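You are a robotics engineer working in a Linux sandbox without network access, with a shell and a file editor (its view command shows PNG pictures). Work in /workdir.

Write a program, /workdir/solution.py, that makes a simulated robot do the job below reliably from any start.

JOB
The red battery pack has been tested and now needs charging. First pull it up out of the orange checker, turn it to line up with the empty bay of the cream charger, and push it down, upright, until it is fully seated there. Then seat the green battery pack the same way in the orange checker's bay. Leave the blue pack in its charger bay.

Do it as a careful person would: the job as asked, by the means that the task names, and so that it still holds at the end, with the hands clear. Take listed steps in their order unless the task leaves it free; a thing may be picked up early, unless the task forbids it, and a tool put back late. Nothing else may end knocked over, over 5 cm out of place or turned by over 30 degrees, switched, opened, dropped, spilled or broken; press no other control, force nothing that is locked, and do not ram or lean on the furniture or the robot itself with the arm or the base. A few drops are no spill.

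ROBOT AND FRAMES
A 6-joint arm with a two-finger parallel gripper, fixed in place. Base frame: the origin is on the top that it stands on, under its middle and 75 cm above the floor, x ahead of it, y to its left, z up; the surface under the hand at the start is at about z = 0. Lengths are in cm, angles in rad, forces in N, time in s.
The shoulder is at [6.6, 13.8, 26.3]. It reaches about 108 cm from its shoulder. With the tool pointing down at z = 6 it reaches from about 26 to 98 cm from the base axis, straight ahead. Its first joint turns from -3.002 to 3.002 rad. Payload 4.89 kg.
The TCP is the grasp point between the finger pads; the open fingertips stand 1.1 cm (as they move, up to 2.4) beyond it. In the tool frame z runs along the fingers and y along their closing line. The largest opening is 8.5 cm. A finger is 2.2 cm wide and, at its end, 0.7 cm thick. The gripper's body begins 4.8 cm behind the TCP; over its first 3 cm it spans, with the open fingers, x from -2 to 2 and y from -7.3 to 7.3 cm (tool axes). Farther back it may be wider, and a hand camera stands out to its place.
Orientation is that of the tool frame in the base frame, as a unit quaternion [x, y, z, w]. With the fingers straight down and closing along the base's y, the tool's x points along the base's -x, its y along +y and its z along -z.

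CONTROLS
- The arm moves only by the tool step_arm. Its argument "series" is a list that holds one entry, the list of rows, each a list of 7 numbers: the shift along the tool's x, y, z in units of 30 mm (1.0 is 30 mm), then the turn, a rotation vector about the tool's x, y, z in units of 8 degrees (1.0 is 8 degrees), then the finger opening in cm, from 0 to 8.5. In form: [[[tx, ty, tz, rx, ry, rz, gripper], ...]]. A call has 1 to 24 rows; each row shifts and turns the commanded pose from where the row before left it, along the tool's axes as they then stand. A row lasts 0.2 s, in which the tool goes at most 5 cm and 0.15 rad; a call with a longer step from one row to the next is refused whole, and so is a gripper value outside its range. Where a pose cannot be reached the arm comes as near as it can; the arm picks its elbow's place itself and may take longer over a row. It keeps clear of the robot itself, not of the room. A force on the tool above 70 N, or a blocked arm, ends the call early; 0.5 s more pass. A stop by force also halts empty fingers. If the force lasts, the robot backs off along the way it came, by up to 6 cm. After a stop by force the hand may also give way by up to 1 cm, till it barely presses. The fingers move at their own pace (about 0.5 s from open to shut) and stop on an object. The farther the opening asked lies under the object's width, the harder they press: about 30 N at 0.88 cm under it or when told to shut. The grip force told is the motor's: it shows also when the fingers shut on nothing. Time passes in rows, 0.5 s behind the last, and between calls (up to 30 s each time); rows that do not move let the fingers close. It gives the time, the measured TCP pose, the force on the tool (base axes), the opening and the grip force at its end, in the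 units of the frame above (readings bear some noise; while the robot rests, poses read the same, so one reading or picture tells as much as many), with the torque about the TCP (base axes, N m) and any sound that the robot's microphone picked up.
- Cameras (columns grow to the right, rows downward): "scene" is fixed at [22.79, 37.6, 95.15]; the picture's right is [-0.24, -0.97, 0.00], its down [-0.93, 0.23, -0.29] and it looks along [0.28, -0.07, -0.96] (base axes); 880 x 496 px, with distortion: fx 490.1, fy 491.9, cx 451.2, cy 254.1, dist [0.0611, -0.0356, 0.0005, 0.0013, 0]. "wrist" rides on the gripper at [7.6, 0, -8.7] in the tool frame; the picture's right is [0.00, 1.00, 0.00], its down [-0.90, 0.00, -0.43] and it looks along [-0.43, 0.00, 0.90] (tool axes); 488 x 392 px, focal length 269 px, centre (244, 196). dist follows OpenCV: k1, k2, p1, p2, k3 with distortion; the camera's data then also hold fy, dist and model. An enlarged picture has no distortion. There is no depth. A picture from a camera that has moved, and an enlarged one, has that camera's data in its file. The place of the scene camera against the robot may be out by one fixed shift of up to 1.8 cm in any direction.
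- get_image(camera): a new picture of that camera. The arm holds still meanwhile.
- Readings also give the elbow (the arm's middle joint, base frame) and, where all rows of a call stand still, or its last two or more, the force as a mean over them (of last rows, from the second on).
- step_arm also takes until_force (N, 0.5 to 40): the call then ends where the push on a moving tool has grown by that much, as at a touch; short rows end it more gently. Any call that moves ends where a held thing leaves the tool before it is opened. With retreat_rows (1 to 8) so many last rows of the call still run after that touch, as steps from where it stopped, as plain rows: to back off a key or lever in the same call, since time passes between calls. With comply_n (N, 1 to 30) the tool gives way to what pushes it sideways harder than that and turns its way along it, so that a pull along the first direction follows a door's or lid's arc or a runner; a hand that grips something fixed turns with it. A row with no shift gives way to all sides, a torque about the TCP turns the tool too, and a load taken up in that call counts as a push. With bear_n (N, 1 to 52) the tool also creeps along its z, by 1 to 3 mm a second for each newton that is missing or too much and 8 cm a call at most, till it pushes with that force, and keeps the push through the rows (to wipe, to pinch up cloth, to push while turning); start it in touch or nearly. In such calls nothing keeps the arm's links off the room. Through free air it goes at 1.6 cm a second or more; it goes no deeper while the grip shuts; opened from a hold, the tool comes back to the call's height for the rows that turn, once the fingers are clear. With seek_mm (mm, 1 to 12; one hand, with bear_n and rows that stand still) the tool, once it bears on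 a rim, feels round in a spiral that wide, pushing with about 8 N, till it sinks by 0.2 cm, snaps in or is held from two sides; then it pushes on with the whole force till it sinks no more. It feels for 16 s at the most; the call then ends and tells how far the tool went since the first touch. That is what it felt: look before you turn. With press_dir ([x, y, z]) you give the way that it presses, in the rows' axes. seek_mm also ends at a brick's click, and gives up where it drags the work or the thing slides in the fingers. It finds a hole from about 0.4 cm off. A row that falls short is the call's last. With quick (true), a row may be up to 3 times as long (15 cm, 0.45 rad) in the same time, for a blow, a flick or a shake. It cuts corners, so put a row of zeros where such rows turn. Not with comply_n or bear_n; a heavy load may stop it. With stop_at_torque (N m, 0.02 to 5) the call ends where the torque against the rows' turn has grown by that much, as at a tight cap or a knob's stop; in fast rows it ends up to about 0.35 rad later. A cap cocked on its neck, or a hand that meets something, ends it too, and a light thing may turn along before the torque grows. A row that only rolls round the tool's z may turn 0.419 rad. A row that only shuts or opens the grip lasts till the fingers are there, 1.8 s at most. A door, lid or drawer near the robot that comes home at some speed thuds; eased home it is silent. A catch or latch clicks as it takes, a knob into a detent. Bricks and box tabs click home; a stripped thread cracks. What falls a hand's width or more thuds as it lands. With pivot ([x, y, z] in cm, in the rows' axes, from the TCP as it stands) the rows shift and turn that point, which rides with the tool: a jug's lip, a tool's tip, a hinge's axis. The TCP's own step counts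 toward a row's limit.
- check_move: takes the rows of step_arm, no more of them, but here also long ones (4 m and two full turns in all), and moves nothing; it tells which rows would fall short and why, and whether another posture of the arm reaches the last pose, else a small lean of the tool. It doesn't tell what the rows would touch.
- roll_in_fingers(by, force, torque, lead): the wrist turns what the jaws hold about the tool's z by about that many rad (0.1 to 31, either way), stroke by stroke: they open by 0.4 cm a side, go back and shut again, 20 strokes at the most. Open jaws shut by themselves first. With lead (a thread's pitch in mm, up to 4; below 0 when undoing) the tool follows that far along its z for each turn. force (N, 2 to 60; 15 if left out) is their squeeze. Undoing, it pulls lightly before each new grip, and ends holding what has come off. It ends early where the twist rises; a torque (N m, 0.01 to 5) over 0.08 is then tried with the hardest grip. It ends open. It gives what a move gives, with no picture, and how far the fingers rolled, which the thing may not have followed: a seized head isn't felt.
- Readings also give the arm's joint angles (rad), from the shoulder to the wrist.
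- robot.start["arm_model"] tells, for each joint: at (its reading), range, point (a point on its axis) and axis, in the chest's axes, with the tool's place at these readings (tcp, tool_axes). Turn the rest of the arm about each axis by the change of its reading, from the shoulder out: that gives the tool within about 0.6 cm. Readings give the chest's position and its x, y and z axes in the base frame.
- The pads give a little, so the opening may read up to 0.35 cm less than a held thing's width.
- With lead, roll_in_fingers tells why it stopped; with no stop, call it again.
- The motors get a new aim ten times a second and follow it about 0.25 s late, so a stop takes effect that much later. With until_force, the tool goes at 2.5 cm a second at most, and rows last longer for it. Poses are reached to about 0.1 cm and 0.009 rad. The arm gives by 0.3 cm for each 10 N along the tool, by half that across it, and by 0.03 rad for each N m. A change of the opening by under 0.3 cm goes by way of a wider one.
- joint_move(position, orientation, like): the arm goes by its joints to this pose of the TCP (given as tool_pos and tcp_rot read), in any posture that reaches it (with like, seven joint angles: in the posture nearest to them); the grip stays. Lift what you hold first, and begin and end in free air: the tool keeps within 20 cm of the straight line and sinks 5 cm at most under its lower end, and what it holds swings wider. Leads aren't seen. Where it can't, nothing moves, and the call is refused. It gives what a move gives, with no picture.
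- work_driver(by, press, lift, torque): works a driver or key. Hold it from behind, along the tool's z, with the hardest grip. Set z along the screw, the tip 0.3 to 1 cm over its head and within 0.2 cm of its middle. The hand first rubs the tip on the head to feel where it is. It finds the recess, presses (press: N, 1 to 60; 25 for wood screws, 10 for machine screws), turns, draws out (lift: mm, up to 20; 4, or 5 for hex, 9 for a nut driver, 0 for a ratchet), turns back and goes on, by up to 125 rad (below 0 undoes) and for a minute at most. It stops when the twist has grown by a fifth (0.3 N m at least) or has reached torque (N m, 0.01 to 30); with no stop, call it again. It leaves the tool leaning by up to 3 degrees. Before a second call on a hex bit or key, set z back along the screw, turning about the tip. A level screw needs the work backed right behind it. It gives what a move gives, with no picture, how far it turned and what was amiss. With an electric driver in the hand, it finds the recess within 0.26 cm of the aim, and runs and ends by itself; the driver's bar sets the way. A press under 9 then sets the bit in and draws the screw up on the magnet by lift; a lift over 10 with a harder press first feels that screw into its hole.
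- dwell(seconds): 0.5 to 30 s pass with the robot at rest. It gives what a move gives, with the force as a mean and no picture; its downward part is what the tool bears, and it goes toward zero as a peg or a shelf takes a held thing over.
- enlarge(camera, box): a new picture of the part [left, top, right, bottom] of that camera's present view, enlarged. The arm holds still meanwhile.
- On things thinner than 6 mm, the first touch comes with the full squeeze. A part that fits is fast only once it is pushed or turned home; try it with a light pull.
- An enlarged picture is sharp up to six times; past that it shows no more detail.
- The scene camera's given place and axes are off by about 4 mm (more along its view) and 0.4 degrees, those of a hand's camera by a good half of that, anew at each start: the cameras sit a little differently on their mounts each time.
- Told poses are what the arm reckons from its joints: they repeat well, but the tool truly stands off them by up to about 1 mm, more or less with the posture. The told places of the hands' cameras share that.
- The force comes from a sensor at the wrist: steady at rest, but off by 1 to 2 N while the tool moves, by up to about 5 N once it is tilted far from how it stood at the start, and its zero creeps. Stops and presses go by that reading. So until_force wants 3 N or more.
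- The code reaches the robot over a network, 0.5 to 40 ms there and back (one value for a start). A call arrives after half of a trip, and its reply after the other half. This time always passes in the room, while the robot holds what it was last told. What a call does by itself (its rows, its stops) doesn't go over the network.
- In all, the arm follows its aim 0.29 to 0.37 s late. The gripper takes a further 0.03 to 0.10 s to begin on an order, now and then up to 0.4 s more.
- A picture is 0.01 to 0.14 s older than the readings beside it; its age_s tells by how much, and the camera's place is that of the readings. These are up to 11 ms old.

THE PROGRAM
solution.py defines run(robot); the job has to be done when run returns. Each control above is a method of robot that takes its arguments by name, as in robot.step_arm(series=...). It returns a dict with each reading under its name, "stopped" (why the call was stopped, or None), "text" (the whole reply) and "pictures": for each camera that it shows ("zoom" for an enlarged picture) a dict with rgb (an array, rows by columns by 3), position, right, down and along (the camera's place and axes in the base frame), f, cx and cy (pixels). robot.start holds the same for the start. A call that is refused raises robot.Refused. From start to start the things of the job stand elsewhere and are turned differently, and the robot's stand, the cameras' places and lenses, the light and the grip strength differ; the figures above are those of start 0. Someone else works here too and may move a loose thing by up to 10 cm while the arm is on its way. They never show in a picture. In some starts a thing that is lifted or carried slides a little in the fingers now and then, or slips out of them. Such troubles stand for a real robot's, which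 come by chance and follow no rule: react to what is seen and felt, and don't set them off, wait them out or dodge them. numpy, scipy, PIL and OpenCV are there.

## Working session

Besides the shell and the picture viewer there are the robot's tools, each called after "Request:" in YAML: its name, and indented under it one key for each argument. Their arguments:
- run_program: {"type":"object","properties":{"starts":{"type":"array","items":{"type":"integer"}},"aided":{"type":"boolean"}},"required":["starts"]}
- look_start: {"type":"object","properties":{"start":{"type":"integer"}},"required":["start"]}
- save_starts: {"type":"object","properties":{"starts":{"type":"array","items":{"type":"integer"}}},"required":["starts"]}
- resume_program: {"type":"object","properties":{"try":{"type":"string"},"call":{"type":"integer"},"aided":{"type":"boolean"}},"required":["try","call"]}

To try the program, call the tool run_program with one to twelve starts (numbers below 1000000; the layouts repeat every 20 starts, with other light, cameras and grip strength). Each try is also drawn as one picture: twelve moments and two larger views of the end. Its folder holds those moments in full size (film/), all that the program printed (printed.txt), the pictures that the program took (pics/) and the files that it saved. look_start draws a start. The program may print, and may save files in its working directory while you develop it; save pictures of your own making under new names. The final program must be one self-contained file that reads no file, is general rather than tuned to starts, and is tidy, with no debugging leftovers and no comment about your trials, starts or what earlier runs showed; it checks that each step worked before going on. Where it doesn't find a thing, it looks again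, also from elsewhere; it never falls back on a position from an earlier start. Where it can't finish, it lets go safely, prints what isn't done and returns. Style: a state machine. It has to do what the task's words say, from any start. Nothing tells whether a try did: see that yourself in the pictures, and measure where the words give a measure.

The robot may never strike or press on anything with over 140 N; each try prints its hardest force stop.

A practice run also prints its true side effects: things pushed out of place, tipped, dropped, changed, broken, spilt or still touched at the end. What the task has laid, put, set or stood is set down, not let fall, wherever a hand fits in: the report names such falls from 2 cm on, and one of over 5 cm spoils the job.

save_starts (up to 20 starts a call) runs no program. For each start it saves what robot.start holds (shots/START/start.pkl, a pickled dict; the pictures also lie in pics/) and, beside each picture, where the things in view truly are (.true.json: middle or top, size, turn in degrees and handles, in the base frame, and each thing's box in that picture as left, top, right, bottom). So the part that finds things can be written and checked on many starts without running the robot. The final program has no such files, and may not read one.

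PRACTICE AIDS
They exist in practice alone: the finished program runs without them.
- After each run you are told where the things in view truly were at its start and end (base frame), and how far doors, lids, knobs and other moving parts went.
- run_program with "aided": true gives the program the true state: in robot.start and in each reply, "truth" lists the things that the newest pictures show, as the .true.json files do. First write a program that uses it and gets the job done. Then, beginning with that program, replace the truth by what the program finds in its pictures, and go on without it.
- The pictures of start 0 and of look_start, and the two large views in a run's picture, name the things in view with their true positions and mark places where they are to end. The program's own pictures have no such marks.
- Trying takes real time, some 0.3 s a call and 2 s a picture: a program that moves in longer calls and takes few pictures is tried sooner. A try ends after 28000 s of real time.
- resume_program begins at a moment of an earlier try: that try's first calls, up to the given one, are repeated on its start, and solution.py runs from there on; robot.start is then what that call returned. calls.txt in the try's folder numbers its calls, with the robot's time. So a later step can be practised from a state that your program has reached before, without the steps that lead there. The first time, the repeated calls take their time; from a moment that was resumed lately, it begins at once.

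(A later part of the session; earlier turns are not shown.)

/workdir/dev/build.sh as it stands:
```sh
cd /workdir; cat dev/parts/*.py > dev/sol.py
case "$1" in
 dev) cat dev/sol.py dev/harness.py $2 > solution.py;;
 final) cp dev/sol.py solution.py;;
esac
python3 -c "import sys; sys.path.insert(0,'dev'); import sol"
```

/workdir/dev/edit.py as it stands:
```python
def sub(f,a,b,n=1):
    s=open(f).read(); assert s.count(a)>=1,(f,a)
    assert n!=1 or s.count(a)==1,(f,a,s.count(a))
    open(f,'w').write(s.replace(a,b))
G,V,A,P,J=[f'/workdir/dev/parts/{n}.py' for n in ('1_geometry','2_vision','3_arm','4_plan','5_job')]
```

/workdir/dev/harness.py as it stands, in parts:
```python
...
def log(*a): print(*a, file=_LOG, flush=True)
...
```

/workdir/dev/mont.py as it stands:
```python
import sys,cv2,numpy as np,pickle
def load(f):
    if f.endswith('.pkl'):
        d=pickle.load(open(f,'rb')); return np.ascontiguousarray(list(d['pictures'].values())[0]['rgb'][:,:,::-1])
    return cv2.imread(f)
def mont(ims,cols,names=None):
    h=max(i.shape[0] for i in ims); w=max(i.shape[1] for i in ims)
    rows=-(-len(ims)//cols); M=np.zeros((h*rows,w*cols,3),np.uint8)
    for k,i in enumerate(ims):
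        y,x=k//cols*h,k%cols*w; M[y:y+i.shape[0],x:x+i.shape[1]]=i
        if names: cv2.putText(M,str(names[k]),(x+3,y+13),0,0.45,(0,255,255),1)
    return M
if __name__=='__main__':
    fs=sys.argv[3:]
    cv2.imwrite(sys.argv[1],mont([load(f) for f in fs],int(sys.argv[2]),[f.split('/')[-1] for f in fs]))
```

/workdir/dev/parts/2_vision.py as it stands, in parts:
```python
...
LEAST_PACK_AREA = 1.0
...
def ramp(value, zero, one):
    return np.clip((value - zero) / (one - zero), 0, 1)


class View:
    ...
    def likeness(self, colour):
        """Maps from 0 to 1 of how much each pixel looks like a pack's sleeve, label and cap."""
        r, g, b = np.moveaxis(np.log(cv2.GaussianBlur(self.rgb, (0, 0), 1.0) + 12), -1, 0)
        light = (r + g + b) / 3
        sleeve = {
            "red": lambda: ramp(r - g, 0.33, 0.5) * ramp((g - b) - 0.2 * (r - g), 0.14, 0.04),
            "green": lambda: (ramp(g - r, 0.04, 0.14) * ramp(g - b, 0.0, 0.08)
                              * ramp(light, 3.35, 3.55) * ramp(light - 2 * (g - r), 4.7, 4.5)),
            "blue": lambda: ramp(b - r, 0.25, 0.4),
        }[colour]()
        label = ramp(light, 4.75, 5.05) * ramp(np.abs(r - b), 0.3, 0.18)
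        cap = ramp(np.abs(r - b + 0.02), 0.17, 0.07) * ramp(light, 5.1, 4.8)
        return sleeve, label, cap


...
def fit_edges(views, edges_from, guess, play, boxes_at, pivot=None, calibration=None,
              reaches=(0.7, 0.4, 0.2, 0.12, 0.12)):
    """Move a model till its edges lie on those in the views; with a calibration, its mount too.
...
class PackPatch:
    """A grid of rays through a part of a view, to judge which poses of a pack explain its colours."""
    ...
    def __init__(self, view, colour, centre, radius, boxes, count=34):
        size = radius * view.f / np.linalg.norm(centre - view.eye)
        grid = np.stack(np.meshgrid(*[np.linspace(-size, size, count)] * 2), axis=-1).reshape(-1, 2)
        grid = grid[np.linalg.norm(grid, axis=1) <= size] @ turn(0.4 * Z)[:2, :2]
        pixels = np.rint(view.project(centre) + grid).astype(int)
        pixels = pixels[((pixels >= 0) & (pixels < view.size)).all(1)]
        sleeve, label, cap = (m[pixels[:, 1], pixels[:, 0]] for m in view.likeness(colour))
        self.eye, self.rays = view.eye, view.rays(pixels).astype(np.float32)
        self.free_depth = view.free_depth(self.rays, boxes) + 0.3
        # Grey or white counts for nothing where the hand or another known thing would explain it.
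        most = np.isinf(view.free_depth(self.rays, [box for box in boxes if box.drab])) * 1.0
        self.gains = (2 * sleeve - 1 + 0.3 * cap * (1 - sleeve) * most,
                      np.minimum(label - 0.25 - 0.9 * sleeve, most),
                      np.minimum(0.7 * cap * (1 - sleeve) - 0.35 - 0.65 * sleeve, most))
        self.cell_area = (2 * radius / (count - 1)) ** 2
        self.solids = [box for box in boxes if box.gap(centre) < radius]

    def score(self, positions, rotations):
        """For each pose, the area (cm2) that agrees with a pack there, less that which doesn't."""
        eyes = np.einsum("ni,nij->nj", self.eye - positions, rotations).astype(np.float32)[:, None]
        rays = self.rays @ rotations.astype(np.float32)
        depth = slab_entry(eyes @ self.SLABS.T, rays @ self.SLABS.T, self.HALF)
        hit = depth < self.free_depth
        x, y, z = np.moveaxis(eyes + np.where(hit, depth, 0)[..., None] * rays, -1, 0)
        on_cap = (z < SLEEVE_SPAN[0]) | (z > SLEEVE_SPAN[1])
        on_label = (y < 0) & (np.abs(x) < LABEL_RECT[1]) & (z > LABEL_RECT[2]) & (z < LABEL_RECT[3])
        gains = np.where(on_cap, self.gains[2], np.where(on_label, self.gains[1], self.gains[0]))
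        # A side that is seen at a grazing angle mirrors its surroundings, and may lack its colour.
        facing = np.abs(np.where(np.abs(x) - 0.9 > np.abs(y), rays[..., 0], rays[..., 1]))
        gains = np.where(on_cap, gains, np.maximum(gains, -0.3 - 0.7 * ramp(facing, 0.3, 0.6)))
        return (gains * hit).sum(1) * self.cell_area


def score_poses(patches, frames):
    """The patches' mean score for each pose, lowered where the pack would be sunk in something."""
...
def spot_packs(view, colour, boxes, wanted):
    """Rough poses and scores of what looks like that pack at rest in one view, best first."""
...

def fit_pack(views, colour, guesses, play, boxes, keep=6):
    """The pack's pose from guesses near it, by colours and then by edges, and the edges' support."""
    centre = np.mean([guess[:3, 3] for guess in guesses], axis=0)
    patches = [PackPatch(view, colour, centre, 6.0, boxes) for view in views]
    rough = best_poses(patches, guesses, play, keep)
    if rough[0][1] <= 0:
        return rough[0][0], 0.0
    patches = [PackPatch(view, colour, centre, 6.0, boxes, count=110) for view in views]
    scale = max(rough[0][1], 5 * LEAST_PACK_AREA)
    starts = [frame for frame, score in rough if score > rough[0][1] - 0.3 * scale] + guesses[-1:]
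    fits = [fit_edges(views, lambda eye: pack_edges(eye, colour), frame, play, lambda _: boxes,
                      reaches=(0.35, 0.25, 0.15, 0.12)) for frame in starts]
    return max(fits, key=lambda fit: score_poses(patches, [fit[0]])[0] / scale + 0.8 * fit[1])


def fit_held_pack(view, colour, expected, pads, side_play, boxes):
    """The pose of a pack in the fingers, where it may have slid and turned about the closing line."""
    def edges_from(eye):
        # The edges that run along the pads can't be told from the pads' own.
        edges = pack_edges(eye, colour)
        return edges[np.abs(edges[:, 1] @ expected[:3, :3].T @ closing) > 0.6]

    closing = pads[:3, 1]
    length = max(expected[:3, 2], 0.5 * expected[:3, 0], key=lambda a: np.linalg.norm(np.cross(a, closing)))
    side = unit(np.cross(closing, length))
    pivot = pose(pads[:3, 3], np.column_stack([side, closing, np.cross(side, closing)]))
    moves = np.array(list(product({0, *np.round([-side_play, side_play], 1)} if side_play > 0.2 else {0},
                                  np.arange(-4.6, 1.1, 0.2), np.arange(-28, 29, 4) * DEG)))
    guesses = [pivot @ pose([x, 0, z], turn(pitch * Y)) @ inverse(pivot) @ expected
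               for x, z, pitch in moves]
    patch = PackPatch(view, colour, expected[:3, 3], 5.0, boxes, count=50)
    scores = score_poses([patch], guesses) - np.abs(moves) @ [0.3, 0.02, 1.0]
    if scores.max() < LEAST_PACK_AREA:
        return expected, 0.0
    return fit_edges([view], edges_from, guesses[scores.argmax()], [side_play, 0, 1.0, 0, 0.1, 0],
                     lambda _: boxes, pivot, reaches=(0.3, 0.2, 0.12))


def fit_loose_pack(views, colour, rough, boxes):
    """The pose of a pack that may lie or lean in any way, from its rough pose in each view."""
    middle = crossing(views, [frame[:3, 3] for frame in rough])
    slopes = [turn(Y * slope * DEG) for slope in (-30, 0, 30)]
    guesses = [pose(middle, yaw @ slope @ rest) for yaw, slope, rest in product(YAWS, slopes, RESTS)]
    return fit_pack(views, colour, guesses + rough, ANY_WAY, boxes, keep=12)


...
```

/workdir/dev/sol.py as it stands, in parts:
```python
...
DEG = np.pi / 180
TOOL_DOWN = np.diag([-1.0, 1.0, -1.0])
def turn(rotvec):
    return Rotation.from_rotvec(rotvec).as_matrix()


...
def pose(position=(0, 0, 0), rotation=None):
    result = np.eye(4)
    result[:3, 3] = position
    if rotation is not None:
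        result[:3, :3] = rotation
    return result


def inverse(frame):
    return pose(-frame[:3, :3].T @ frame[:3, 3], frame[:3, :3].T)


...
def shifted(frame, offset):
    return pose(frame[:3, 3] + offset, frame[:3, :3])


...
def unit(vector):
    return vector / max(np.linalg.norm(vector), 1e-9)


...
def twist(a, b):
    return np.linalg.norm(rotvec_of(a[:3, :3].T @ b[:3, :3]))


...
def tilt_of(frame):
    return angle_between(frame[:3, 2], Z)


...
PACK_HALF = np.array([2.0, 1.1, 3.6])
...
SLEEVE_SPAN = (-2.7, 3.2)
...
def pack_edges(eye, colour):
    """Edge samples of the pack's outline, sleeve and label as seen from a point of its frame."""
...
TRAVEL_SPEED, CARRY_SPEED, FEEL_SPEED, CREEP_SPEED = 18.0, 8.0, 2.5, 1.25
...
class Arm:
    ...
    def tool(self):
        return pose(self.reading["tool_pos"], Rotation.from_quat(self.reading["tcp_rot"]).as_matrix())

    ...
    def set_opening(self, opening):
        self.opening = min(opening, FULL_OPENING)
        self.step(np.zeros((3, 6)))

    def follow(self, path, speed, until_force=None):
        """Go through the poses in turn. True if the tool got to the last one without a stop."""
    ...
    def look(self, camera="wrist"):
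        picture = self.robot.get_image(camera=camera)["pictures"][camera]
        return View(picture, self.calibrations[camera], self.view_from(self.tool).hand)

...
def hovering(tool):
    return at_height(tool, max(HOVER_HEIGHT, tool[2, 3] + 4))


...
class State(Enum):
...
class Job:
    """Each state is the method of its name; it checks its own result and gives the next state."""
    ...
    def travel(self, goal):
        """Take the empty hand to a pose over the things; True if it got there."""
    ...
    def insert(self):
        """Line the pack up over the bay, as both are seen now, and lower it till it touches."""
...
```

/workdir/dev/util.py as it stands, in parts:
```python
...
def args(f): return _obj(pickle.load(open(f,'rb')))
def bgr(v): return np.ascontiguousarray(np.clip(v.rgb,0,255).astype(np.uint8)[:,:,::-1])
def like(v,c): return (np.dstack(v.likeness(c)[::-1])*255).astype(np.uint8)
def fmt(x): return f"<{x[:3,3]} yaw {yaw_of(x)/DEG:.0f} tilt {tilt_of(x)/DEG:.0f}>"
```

View /workdir/dev/a.png

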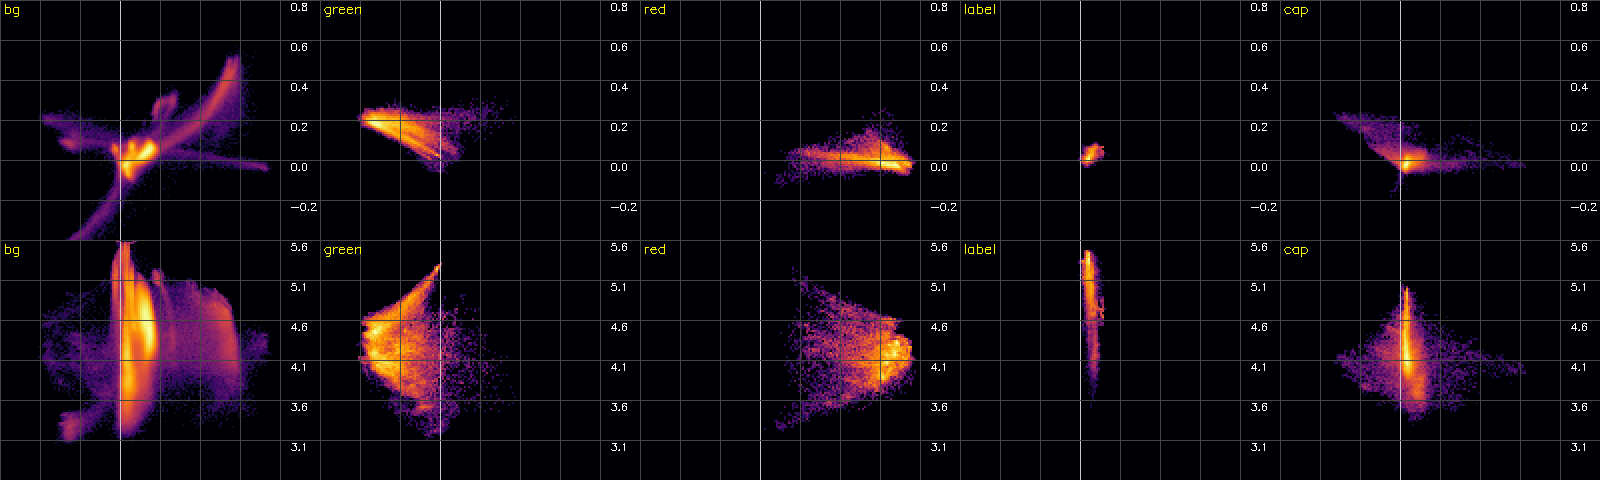

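```bash
cd /workdir; cat > dev/t_held.py <<'EOF'
import sys,re; sys.path.insert(0,'/workdir/dev')
from util import *
def cases(pat,name):
    for run in sorted(glob.glob('/workdir/runs/'+pat)):
        t=None
        for l in open(run+'/log.txt'):
            l=l.strip()
            if l.startswith('TRUE'): t=eval(l[5:])
            elif l.startswith(name+' #') and t:
                n=int(l.split()[1][1:]); yield run.split('/')[-1],n,args(f'{run}/{n:03d}_{name}.pkl'),t
if __name__=='__main__':
    E={}
    for run,n,a,t in cases(sys.argv[1],'fit_held_pack'):
        c,yaw,tilt=min(t,key=lambda x:np.linalg.norm(x[0]-a[2][:3,3]))
        p,s=fit_held_pack(*a); q=p if s>0.3 else a[2]
        e=(q[:3,3]-c)@a[3][:3,:3]; dt=tilt_of(q)/DEG-tilt; kind='up' if a[3][2,2]<-.8 and tilt<30 else 'other'
        E.setdefault(kind,[]).append([*e,dt,s])
        if np.linalg.norm(e)>(0.25 if kind=='up' else .4) or abs(dt)>4 or s<.5: print(run,n,kind,e,f'dt {dt:.0f} s {s:.2f} true slide',(c-a[2][:3,3])@a[3][:3,:3],tilt,round(tilt_of(a[2])/DEG))
    for k,v in E.items(): print(k,len(v),'rms',np.sqrt(np.mean(np.square(v),0)))
EOF
python3 dev/t_held.py '00[78]*' | tail -3
python3 - <<'EOF'
import sys; sys.path.insert(0,'dev')
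from edit import *
sub(V,'''            "red": lambda: ramp(r - g, 0.33, 0.5) * ramp((g - b) - 0.2 * (r - g), 0.14, 0.04),
            "green": lambda: (ramp(g - r, 0.04, 0.14) * ramp(g - b, 0.0, 0.08)
                              * ramp(light, 3.35, 3.55) * ramp(light - 2 * (g - r), 4.7, 4.5)),
''','''            "red": lambda: (ramp((r - g) - 1.5 * np.maximum(g - b, 0), 0.16, 0.3)
                            * ramp((g - b) - 0.2 * (r - g), 0.14, 0.04)),
            "green": lambda: (ramp(2 * g - r - b - 0.05 * ramp(light, 3.7, 4.3), 0.02, 0.12)
                              * ramp(r - g, 0.14, 0.04) * ramp(light - 2 * (g - r), 4.7, 4.5)),
''')
sub(V,'''        return sleeve, label, cap
''','''        return sleeve, label, cap, ramp(light, 3.9, 3.5)
''')
sub(V,'''a pack's sleeve, label and cap."""''','''a pack's sleeve, label, cap, and deep shade."""''')
sub(V,"sleeve, label, cap = (m[","sleeve, label, cap, shade = (m[")
sub(V,"2 * sleeve - 1 + 0.3 * cap * (1 - sleeve) * most,","2 * sleeve - 1 + (0.3 * cap + 0.4 * shade) * (1 - sleeve) * most,")
s=open(V).read(); a=s.index('def fit_held_pack'); b=s.index('def fit_loose_pack')
s=s[:a]+'''def fit_held_pack(view, colour, expected, pads, side_play, boxes):
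    """The pose of a pack in the fingers, where it may have slid down and turned about the closing line."""
    def edges_from(eye):
        # The edges that run along the pads can't be told from the pads' own.
        edges = pack_edges(eye, colour)
        return edges[np.abs(edges[:, 1] @ expected[:3, :3].T @ closing) > least_crosswise]

    closing = pads[:3, 1]
    least_crosswise = 0.6 if abs(pads[:3, 2] @ expected[:3, 2]) > 0.7 else -1
    side = unit(np.cross(closing, Z))
    pivot = pose(pads[:3, 3], np.column_stack([side, closing, np.cross(side, closing)]))
    moves = np.array(list(product((-side_play, 0, side_play) if side_play > 0.2 else (0,),
                                  np.arange(-5.0, 1.1, 0.2), np.arange(-28, 29, 4) * DEG)))
    guesses = [pivot @ pose([x, 0, z], turn(pitch * Y)) @ inverse(pivot) @ expected
               for x, z, pitch in moves]
    patches = [PackPatch(view, colour, expected[:3, 3], 5.0, boxes, count=50)]
    scores = score_poses(patches, guesses) - np.abs(moves) @ [0.3, 0.02, 1.0]
    if scores.max() <= 0:
        return expected, 0.0
    only_slid = np.where(moves[:, [0, 2]].any(1), -np.inf, scores)
    fits = [fit_edges([view], edges_from, start, [side_play, 0, 1.0, 0, 0.1, 0], lambda _: boxes,
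                      pivot, reaches=(0.3, 0.2, 0.12))
            for start in (expected, guesses[only_slid.argmax()], guesses[scores.argmax()])]
    return best_fit(fits, patches)


'''+s[b:]
open(V,'w').write(s)
sub(V,'''    return max(fits, key=lambda fit: score_poses(patches, [fit[0]])[0] / scale + 0.8 * fit[1])
''','''    return best_fit(fits, patches)
''')
sub(V,'''def fit_pack(''','''def best_fit(fits, patches):
    """Of some pack poses with their edges' support, the one that both colours and edges speak for."""
    scores = score_poses(patches, [frame for frame, _ in fits])
    merits = scores / max(scores.max(), 8 * LEAST_PACK_AREA) + [1.5 * support for _, support in fits]
    return fits[merits.argmax()]


def fit_pack(''')
EOF
sed -i 's/v.likeness(c)\[::-1\]/v.likeness(c)[2::-1]/' dev/util.py; sh dev/build.sh; python3 dev/t_held.py '00[78]*'
```

```text
008_start7 311 other [ 0.09 -0.05  1.19] dt 14 s 0.39 true slide [-0.06  0.05 -0.03] 0 0
up 84 rms [0.06 0.04 0.07 0.44 0.95]
other 42 rms [ 0.66  0.04  0.47 15.85  0.73]
008_start1 164 other [-0.79  0.03 -0.19] dt -19 s 0.49 true slide [ 0.77 -0.03 -0.35] 90 77
008_start1 185 other [-0.99  0.07  0.29] dt -19 s 0.43 true slide [ 0.99 -0.07 -0.33] 90 72
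008_start1 187 other [-1.64  0.02  1.57] dt -17 s 0.59 true slide [ 1.1  -0.02 -0.32] 109 90
008_start1 224 up [ 0.19 -0.05 -0.22] dt 1 s 0.75 true slide [-0.29  0.05  3.53] 0 0
008_start5 114 other [ 0.94 -0.02 -0.58] dt -35 s 0.42 true slide [-0.93  0.02 -0.49] 90 65
008_start5 116 other [ 0.59 -0.03 -0.3 ] dt -33 s 0.52 true slide [-0.59  0.03 -0.64] 90 56
008_start5 135 other [ 0.89 -0.02  0.42] dt -26 s 0.35 true slide [-0.89  0.02 -0.39] 90 66
008_start5 137 other [ 0.64 -0.01 -0.32] dt -30 s 0.42 true slide [-0.9   0.01 -0.39] 115 90
008_start5 190 other [-0.4  -0.02  0.6 ] dt -1 s 0.40 true slide [ 0.55  0.02 -0.21] 88 79
008_start7 77 other [-0.01  0.02  0.  ] dt 0 s 0.41 true slide [ 0.01 -0.02  0.01] 90 90
008_start7 182 other [ 0.05 -0.03 -0.09] dt -0 s 0.46 true slide [-0.07  0.03  0.05] 90 90
008_start7 184 other [ 0.04 -0.08  0.02] dt -0 s 0.42 true slide [0.01 0.08 0.26] 3 0
008_start7 204 other [ 0.11 -0.03 -0.07] dt 1 s 0.45 true slide [-0.01  0.03 -0.02] 0 0
008_start7 222 other [ 0.08 -0.08 -0.05] dt -0 s 0.43 true slide [-0.09  0.08  0.04] 90 90
008_start7 224 other [-0.01 -0.02  0.  ] dt 0 s 0.39 true slide [-0.05  0.02  0.03] 0 0
008_start7 257 other [ 0.09 -0.1   0.01] dt -0 s 0.44 true slide [-0.1   0.1  -0.01] 90 90
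008_start7 259 other [-0.01 -0.04  0.09] dt 0 s 0.39 true slide [-0.07  0.04 -0.01] 0 0
008_start7 277 other [ 0.04 -0.08 -0.08] dt -0 s 0.49 true slide [-0.05  0.08  0.05] 90 90
008_start7 309 other [ 0.03 -0.04  0.06] dt 0 s 0.44 true slide [-0.04  0.04 -0.05] 90 90
008_start7 311 other [-0.01 -0.05  0.13] dt 0 s 0.49 true slide [-0.06  0.05 -0.03] 0 0
up 84 rms [0.06 0.04 0.07 0.45 0.95]
other 42 rms [ 0.41  0.04  0.3  10.81  0.63]
```

```bash
cd /workdir; cat > /tmp/a.py <<'EOF'
import sys; sys.path.insert(0,'/workdir/dev')
from t_held import *
import sol
src=open('/workdir/dev/sol.py').read(); a=src.index('def fit_held_pack'); b=src.index('def fit_loose_pack'); base=src[a:b]
C=[]
for run,n,a,t in cases('00[78]*','fit_held_pack'):
    c,yaw,tilt=min(t,key=lambda x:np.linalg.norm(x[0]-a[2][:3,3]))
    kind='up' if a[3][2,2]<-.8 and tilt<30 else 'other'
    if np.linalg.norm(c-a[2][:3,3])<.2 and abs(tilt-tilt_of(a[2])/DEG)<2 and (kind=='other' or n%3==0): C.append((run,n,a,kind))
for name,code in (('cross',base.replace('else -1','else 0.6')),('all+play',base.replace('0.6 if abs(pads[:3, 2] @ expected[:3, 2]) > 0.7 else -1','-1').replace('[side_play, 0, 1.0, 0, 0.1, 0]','[side_play, 0.08, 1.0, 0.01, 0.1, 0.01]'))):
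    exec(code,sol.__dict__); rng=np.random.default_rng(1); E={}
    for run,n,a,kind in C:
        pads=a[3]; cl=pads[:3,1]
        for slide,pitch in ((0,0),(rng.uniform(0,1.2 if kind=='other' else 2.5),rng.uniform(-1,1)*(20 if kind=='other' else 3))):
            piv=pose(pads[:3,3]); ex=shifted(piv@pose(rotation=turn(cl*pitch*DEG))@inverse(piv)@a[2],0*Z); ex=piv@pose(rotation=turn(cl*pitch*DEG))@inverse(piv)@shifted(a[2],slide*Z)
            p,s=sol.fit_held_pack(a[0],a[1],ex,*a[3:]); e=(p[:3,3]-a[2][:3,3])@pads[:3,:3]
            E.setdefault((kind,slide>0),[]).append([*e,twist(p,a[2])/DEG,s])
            if np.linalg.norm(e)>.5 or twist(p,a[2])>.08: print('  ',run,n,kind,e,round(twist(p,a[2])/DEG),round(s,2),round(slide,1),round(pitch))
    for k,v in E.items(): print(name,k,len(v),np.sqrt(np.mean(np.square(v),0)),'min s',np.min(v,0)[-1].round(2))
EOF
python3 /tmp/a.py
```

```text
   008_start5 133 other [ 0.04 -0.    0.37] 17 0.48 0.3 -20
cross ('up', False) 23 [0.02 0.   0.05 0.29 0.96] min s 0.69
cross ('up', True) 23 [0.05 0.01 0.07 0.44 0.96] min s 0.67
cross ('other', False) 30 [0.02 0.   0.03 0.17 0.94] min s 0.79
cross ('other', True) 30 [0.03 0.   0.08 3.06 0.93] min s 0.48
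   008_start5 133 other [-0.13  0.03  1.27] 49 0.32 0.3 -20
all+play ('up', False) 23 [0.02 0.03 0.05 0.37 0.83] min s 0.58
all+play ('up', True) 23 [0.05 0.03 0.07 0.5  0.84] min s 0.59
all+play ('other', False) 30 [0.03 0.07 0.03 0.23 0.88] min s 0.79
all+play ('other', True) 30 [0.04 0.07 0.23 8.99 0.87] min s 0.32
```

```bash
cd /workdir; python3 - <<'EOF'
import sys; sys.path.insert(0,'dev')
from edit import *
sub(V,'''    least_crosswise = 0.6 if abs(pads[:3, 2] @ expected[:3, 2]) > 0.7 else -1
''','')
sub(V,'> least_crosswise]','> 0.6]')
EOF
sh dev/build.sh; python3 dev/t_held.py '00[78]*' | cut -c1-110; cat > /tmp/a.py <<'EOF'
import sys; sys.path.insert(0,'/workdir/dev')
from util import *
ims=[];names=[]
def fit(im,h=300): k=min(h/im.shape[0],380/im.shape[1]); return cv2.resize(im,None,fx=k,fy=k,interpolation=cv2.INTER_AREA)
for f in ('008_start5/133_fit_held_pack','008_start1/162_fit_held_pack','008_start7/005_spot_packs','008_start4/120_spot_packs','008_start4/122_spot_packs','008_start7/204_fit_held_pack'):
    a=args(f'/workdir/runs/{f}.pkl'); ims+=[fit(bgr(a[0])),fit(like(a[0],a[1]))]; names+=[f[4:14],'']
    if 'spot' in f: print(f,[fmt(p)+f' {s:.1f}' for p,s in spot_packs(*a[:3],lambda p:True)])
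cv2.imwrite('/workdir/dev/a.png',mont(ims,4,names))
EOF
python3 /tmp/a.py
```

```text
008_start1 164 other [-0.8   0.03 -0.26] dt -20 s 0.67 true slide [ 0.77 -0.03 -0.35] 90 77
008_start1 185 other [-1.    0.07  0.26] dt -19 s 0.50 true slide [ 0.99 -0.07 -0.33] 90 72
008_start1 187 other [-1.67  0.02  1.62] dt -17 s 1.00 true slide [ 1.1  -0.02 -0.32] 109 90
008_start1 224 up [ 0.19 -0.05 -0.22] dt 1 s 0.75 true slide [-0.29  0.05  3.53] 0 0
008_start5 114 other [ 0.94 -0.02 -0.59] dt -35 s 0.62 true slide [-0.93  0.02 -0.49] 90 65
008_start5 116 other [ 0.59 -0.03 -0.3 ] dt -33 s 0.67 true slide [-0.59  0.03 -0.64] 90 56
008_start5 135 other [ 0.88 -0.02  0.32] dt -27 s 0.38 true slide [-0.89  0.02 -0.39] 90 66
008_start5 137 other [ 0.83 -0.01 -0.58] dt -36 s 0.60 true slide [-0.9   0.01 -0.39] 115 90
008_start5 190 other [-0.41 -0.02  0.61] dt -1 s 0.48 true slide [ 0.55  0.02 -0.21] 88 79
up 84 rms [0.06 0.04 0.07 0.45 0.95]
other 42 rms [ 0.42  0.04  0.31 11.4   0.89]
008_start7/005_spot_packs ['<[10.51 76.62  3.6 ] yaw 132 tilt 0> 1.4', '<[10.5  76.56  3.6 ] yaw 133 tilt 0> 1.2', '<[40.93 34.89  3.6 ] yaw 0 tilt 0> 0.0', '<[17.83 92.1   5.2 ] yaw -103 tilt 0> -0.7']
008_start4/120_spot_packs ['<[85.19 45.13  5.2 ] yaw -136 tilt 0> 9.1']
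008_start4/122_spot_packs ['<[85.12 45.13  5.2 ] yaw -133 tilt 0> 3.4']
```

View /workdir/dev/a.png

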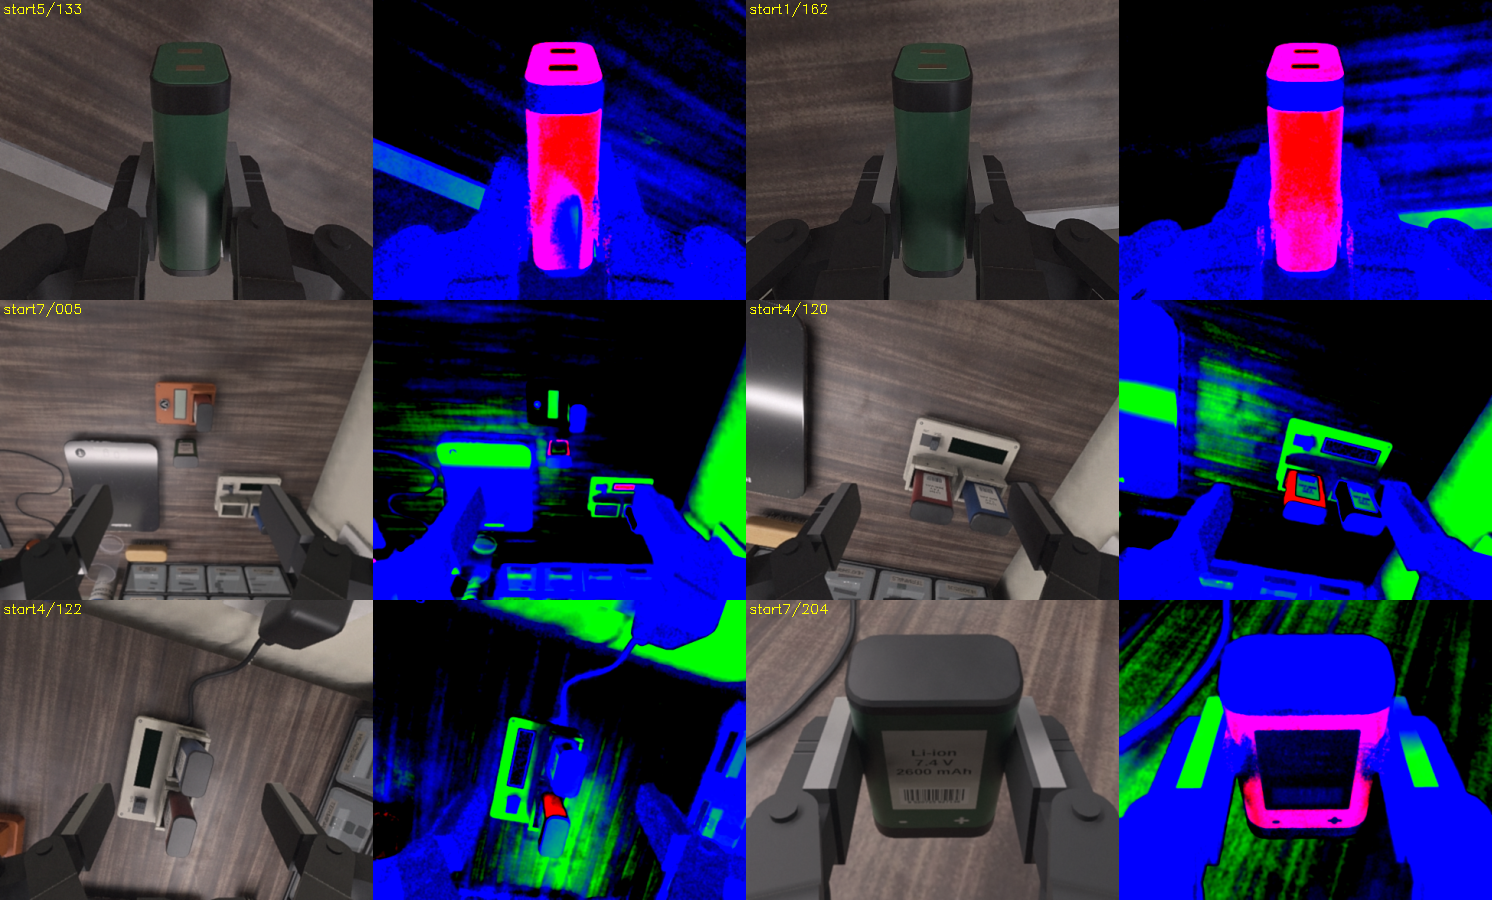

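```bash
cd /workdir; python3 - <<'EOF'
import sys; sys.path.insert(0,'dev')
from edit import *
sub(V,'''        on_cap = (z < SLEEVE_SPAN[0]) | (z > SLEEVE_SPAN[1])
''','''        on_sole = z < 0.01 - PACK_HALF[2]
        on_cap = ((z < SLEEVE_SPAN[0]) & ~on_sole) | (z > SLEEVE_SPAN[1])
''')
sub(V,'''        label = ramp(light, 4.75, 5.05) * ramp(np.abs(r - b), 0.3, 0.18)
        cap = ramp(np.abs(r - b + 0.02), 0.17, 0.07) * ramp(light, 5.1, 4.8)
        return sleeve, label, cap, ramp(light, 3.9, 3.5)
''','''        return sleeve, r - b, light
''')
sub(V,'''"""Maps from 0 to 1 of how much each pixel looks like a pack's sleeve, label, cap, and deep shade."""''',
'''"""Maps of how like that pack's sleeve each pixel is (0 to 1), how warm and how light."""''')
sub(V,'''        sleeve, label, cap, shade = (m[pixels[:, 1], pixels[:, 0]] for m in view.likeness(colour))
''','''        sleeve, warmth, light = (m[pixels[:, 1], pixels[:, 0]] for m in view.likeness(colour))
        sleeve_light = np.percentile(np.append(light[sleeve > 0.5], 4.4), 30).clip(max=4.4)
        label = ramp(light - sleeve_light, 0.35, 0.65) * ramp(np.abs(warmth), 0.26, 0.15)
        cap = ramp(light, 5.1, 4.8) * ramp(np.abs(warmth + 0.02), 0.17, 0.07)
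        shade = ramp(light, 3.9, 3.5)
''')
EOF
sed -i 's/^def like.*/def like(v,c): return (np.dstack([v.likeness(c)[0]]*3)*255).astype(np.uint8)/' dev/util.py
sh dev/build.sh; python3 dev/t_held.py '00[78]*' | cut -c1-110; python3 /tmp/a.py
cat > dev/x_nudge.py <<'EOF'

def _nudge(self):
    arm = self.arm
    for dev, st, dr in ((self.bench.checker, np.array([-4.6, 2.6, 5.0]), X), (self.bench.charger, np.array([7.8, 2.1, 5.0]), -X)):
        t = dev.frame @ pose(st, TOOL_DOWN); arm.opening = 0.5
        self.travel(hovering(t)); arm.follow([t], FEEL_SPEED, 6)
        for k in range(5):
            arm.follow([shifted(arm.tool, 0.4 * dev.frame[:3, :3] @ dr)], CREEP_SPEED)
            print(dev.name, arm.force, arm.tool[:3, 3])
            if np.linalg.norm(arm.force) > 8: break
        arm.follow([t, hovering(t)], CARRY_SPEED); arm.set_opening(8.5); arm.look()
    return State.DONE
Job.find_pack = _nudge
EOF
sh dev/build.sh dev dev/x_nudge.py
```

```text
008_start1 164 other [-0.76  0.03  0.85] dt -8 s 0.94 true slide [ 0.77 -0.03 -0.35] 90 77
008_start1 185 other [-0.97  0.07  1.08] dt -10 s 0.94 true slide [ 0.99 -0.07 -0.33] 90 72
008_start1 187 other [-0.92  0.02  0.9 ] dt -8 s 0.94 true slide [ 1.1  -0.02 -0.32] 109 90
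008_start1 224 up [ 0.19 -0.05 -0.22] dt 1 s 0.75 true slide [-0.29  0.05  3.53] 0 0
008_start5 114 other [ 0.94 -0.02 -0.59] dt -35 s 0.62 true slide [-0.93  0.02 -0.49] 90 65
008_start5 116 other [ 0.59 -0.03 -0.3 ] dt -33 s 0.67 true slide [-0.59  0.03 -0.64] 90 56
008_start5 135 other [ 0.88 -0.02 -0.21] dt -22 s 0.48 true slide [-0.89  0.02 -0.39] 90 66
008_start5 190 other [-0.41 -0.02  0.61] dt -1 s 0.48 true slide [ 0.55  0.02 -0.21] 88 79
up 84 rms [0.06 0.04 0.07 0.45 0.95]
other 42 rms [0.33 0.04 0.29 8.54 0.91]
008_start7/005_spot_packs ['<[10.06 76.79  5.2 ] yaw -87 tilt 0> 7.1', '<[10.03 76.75  5.2 ] yaw -88 tilt 0> 6.9', '<[40.93 34.89  3.6 ] yaw 0 tilt 0> 0.0', '<[18.11 91.97  5.2 ] yaw -98 tilt 0> -0.5']
008_start4/120_spot_packs ['<[85.19 45.13  5.2 ] yaw -136 tilt 0> 10.1']
008_start4/122_spot_packs ['<[87.2  45.68  7.4 ] yaw 123 tilt 0> 4.1']
```

Request:
run_program:
  starts: [1]
  aided: true

```text
start 1: the program ran to its end; ended at 63 s after 34 calls; force stops 0; side effects: none; picture: runs/009_start1/film.png
truly, at the start (base frame, cm): battery pack middle [8.0, 74.2, 5.2], turned 0.0 degrees; second charger bay top [28.2, 82.0, 1.6], turned -90.0 degrees; battery pack middle [3.4, 44.8, 3.6], turned -6.0 degrees; checker bay top [8.0, 74.2, 1.6], turned 0.0 degrees; soldering station switch middle [45.0, 41.5, 9.4], slid to 0.0 (shut 0.0, open 1.0); soldering iron middle [37.1, 28.0, 4.2], turned -90.0 degrees; iron cord middle [26.7, 39.0, 0.7]; heat dial middle [41.1, 38.8, 2.7], turned to 0.0 degrees (shut 0.0, open 180.0); iron stand middle [36.0, 28.0, 2.9], turned -90.0 degrees; soldering station middle [48.5, 41.0, 4.4], turned -90.0 degrees; flux brush middle [34.2, 47.5, 0.4], turned -8.0 degrees; wire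 offcut middle [21.4, 22.4, 0.1], turned -33.0 degrees; lid middle [54.0, 53.5, 14.4], turned -90.0 degrees; brass wool middle [41.5, 19.5, 2.0], slid to -0.0 (shut 0.0, open 1.0); bench scale tare button middle [17.4, 53.0, 1.9], slid to -0.0 (shut 0.0, open 0.2); brass wool tip cleaner middle [41.5, 19.5, 1.4], turned -90.0 degrees
truly, at the end (base frame, cm): battery pack middle [9.2, 74.1, 5.2], turned -2.0 degrees; second charger bay top [28.2, 83.0, 1.6], turned -89.0 degrees; battery pack middle [3.4, 44.8, 3.6], turned -6.0 degrees; checker bay top [9.3, 74.2, 1.6], turned -3.0 degrees; charger switch middle [24.2, 82.3, 2.2], slid to 0.0 (shut 0.0, open 1.0); battery pack middle [28.1, 89.0, 5.2], turned -89.0 degrees; pack charger middle [26.0, 86.0, 1.9], turned -89.0 degrees; bench scale middle [26.0, 58.5, 0.9], turned -90.0 degrees; board brush middle [43.0, 64.0, 1.7], turned -90.0 degrees; pack charger plug middle [31.0, 100.8, 12.0], turned 0.0 degrees; pack checker middle [9.2, 71.6, 1.9], turned -3.0 degrees; pack charger cord middle [29.7, 97.8, 2.6]; checker button middle [9.0, 68.2, 1.8], slid to -0.0 (shut 0.0, open 0.2); wing nut middle [52.3, 84.5, 16.7], turned -78.0 degrees; rinsing beaker middle [43.0, 55.0, 3.8], turned -90.0 degrees; bench scale tare button middle [17.4, 53.0, 1.9], slid to -0.0 (shut 0.0, open 0.2)
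truly, parts that move: soldering station switch slides from 0 (shut) to 10 (open) mm: 0 at the start, 0 to 0 on the way, 0 at the end; heat dial turns from 0 (shut) to 180 (open) degrees: 0 at the start, 0 to 0 on the way, 0 at the end; brass wool slides from 0 (shut) to 10 (open) mm: -0 at the start, -0 to -0 on the way, -0 at the end; bench scale tare button slides from 0 (shut) to 2 (open) mm: -0 at the start, -0 to -0 on the way, -0 at the end; checker button slides from 0 (shut) to 2 (open) mm: -0 at the start, -0 to -0 on the way, -0 at the end; charger switch slides from 0 (shut) to 10 (open) mm: 0 at the start, 0 to 0 on the way, 0 at the end
checker [ 0.5 -0.2 -0.4] [ 3.85 74.25  5.  ]
checker [ 0.3 -0.2  0.1] [ 4.28 74.23  5.02]
checker [-0.3 -0.7  0.3] [ 4.62 74.25  5.03]
checker [-0.5  0.1  0.6] [ 5.02 74.26  5.04]
checker [ 0.   0.1 -0.4] [ 5.49 74.24  5.01]
charger [ 0.6 -0.4  0. ] [28.09 77.67  4.96]
charger [ 0.5  0.2 -0.4] [28.07 78.02  4.97]
charger [ 0.3 -1.7  0.9] [28.08 78.39  5.01]
charger [ 0.9 -2.   0.7] [28.11 78.79  5.02]
charger [ 0.4 -2.1  0.8] [28.13 79.21  4.95]
Done: the red pack is seated in the charger and the green pack in the checker.
```

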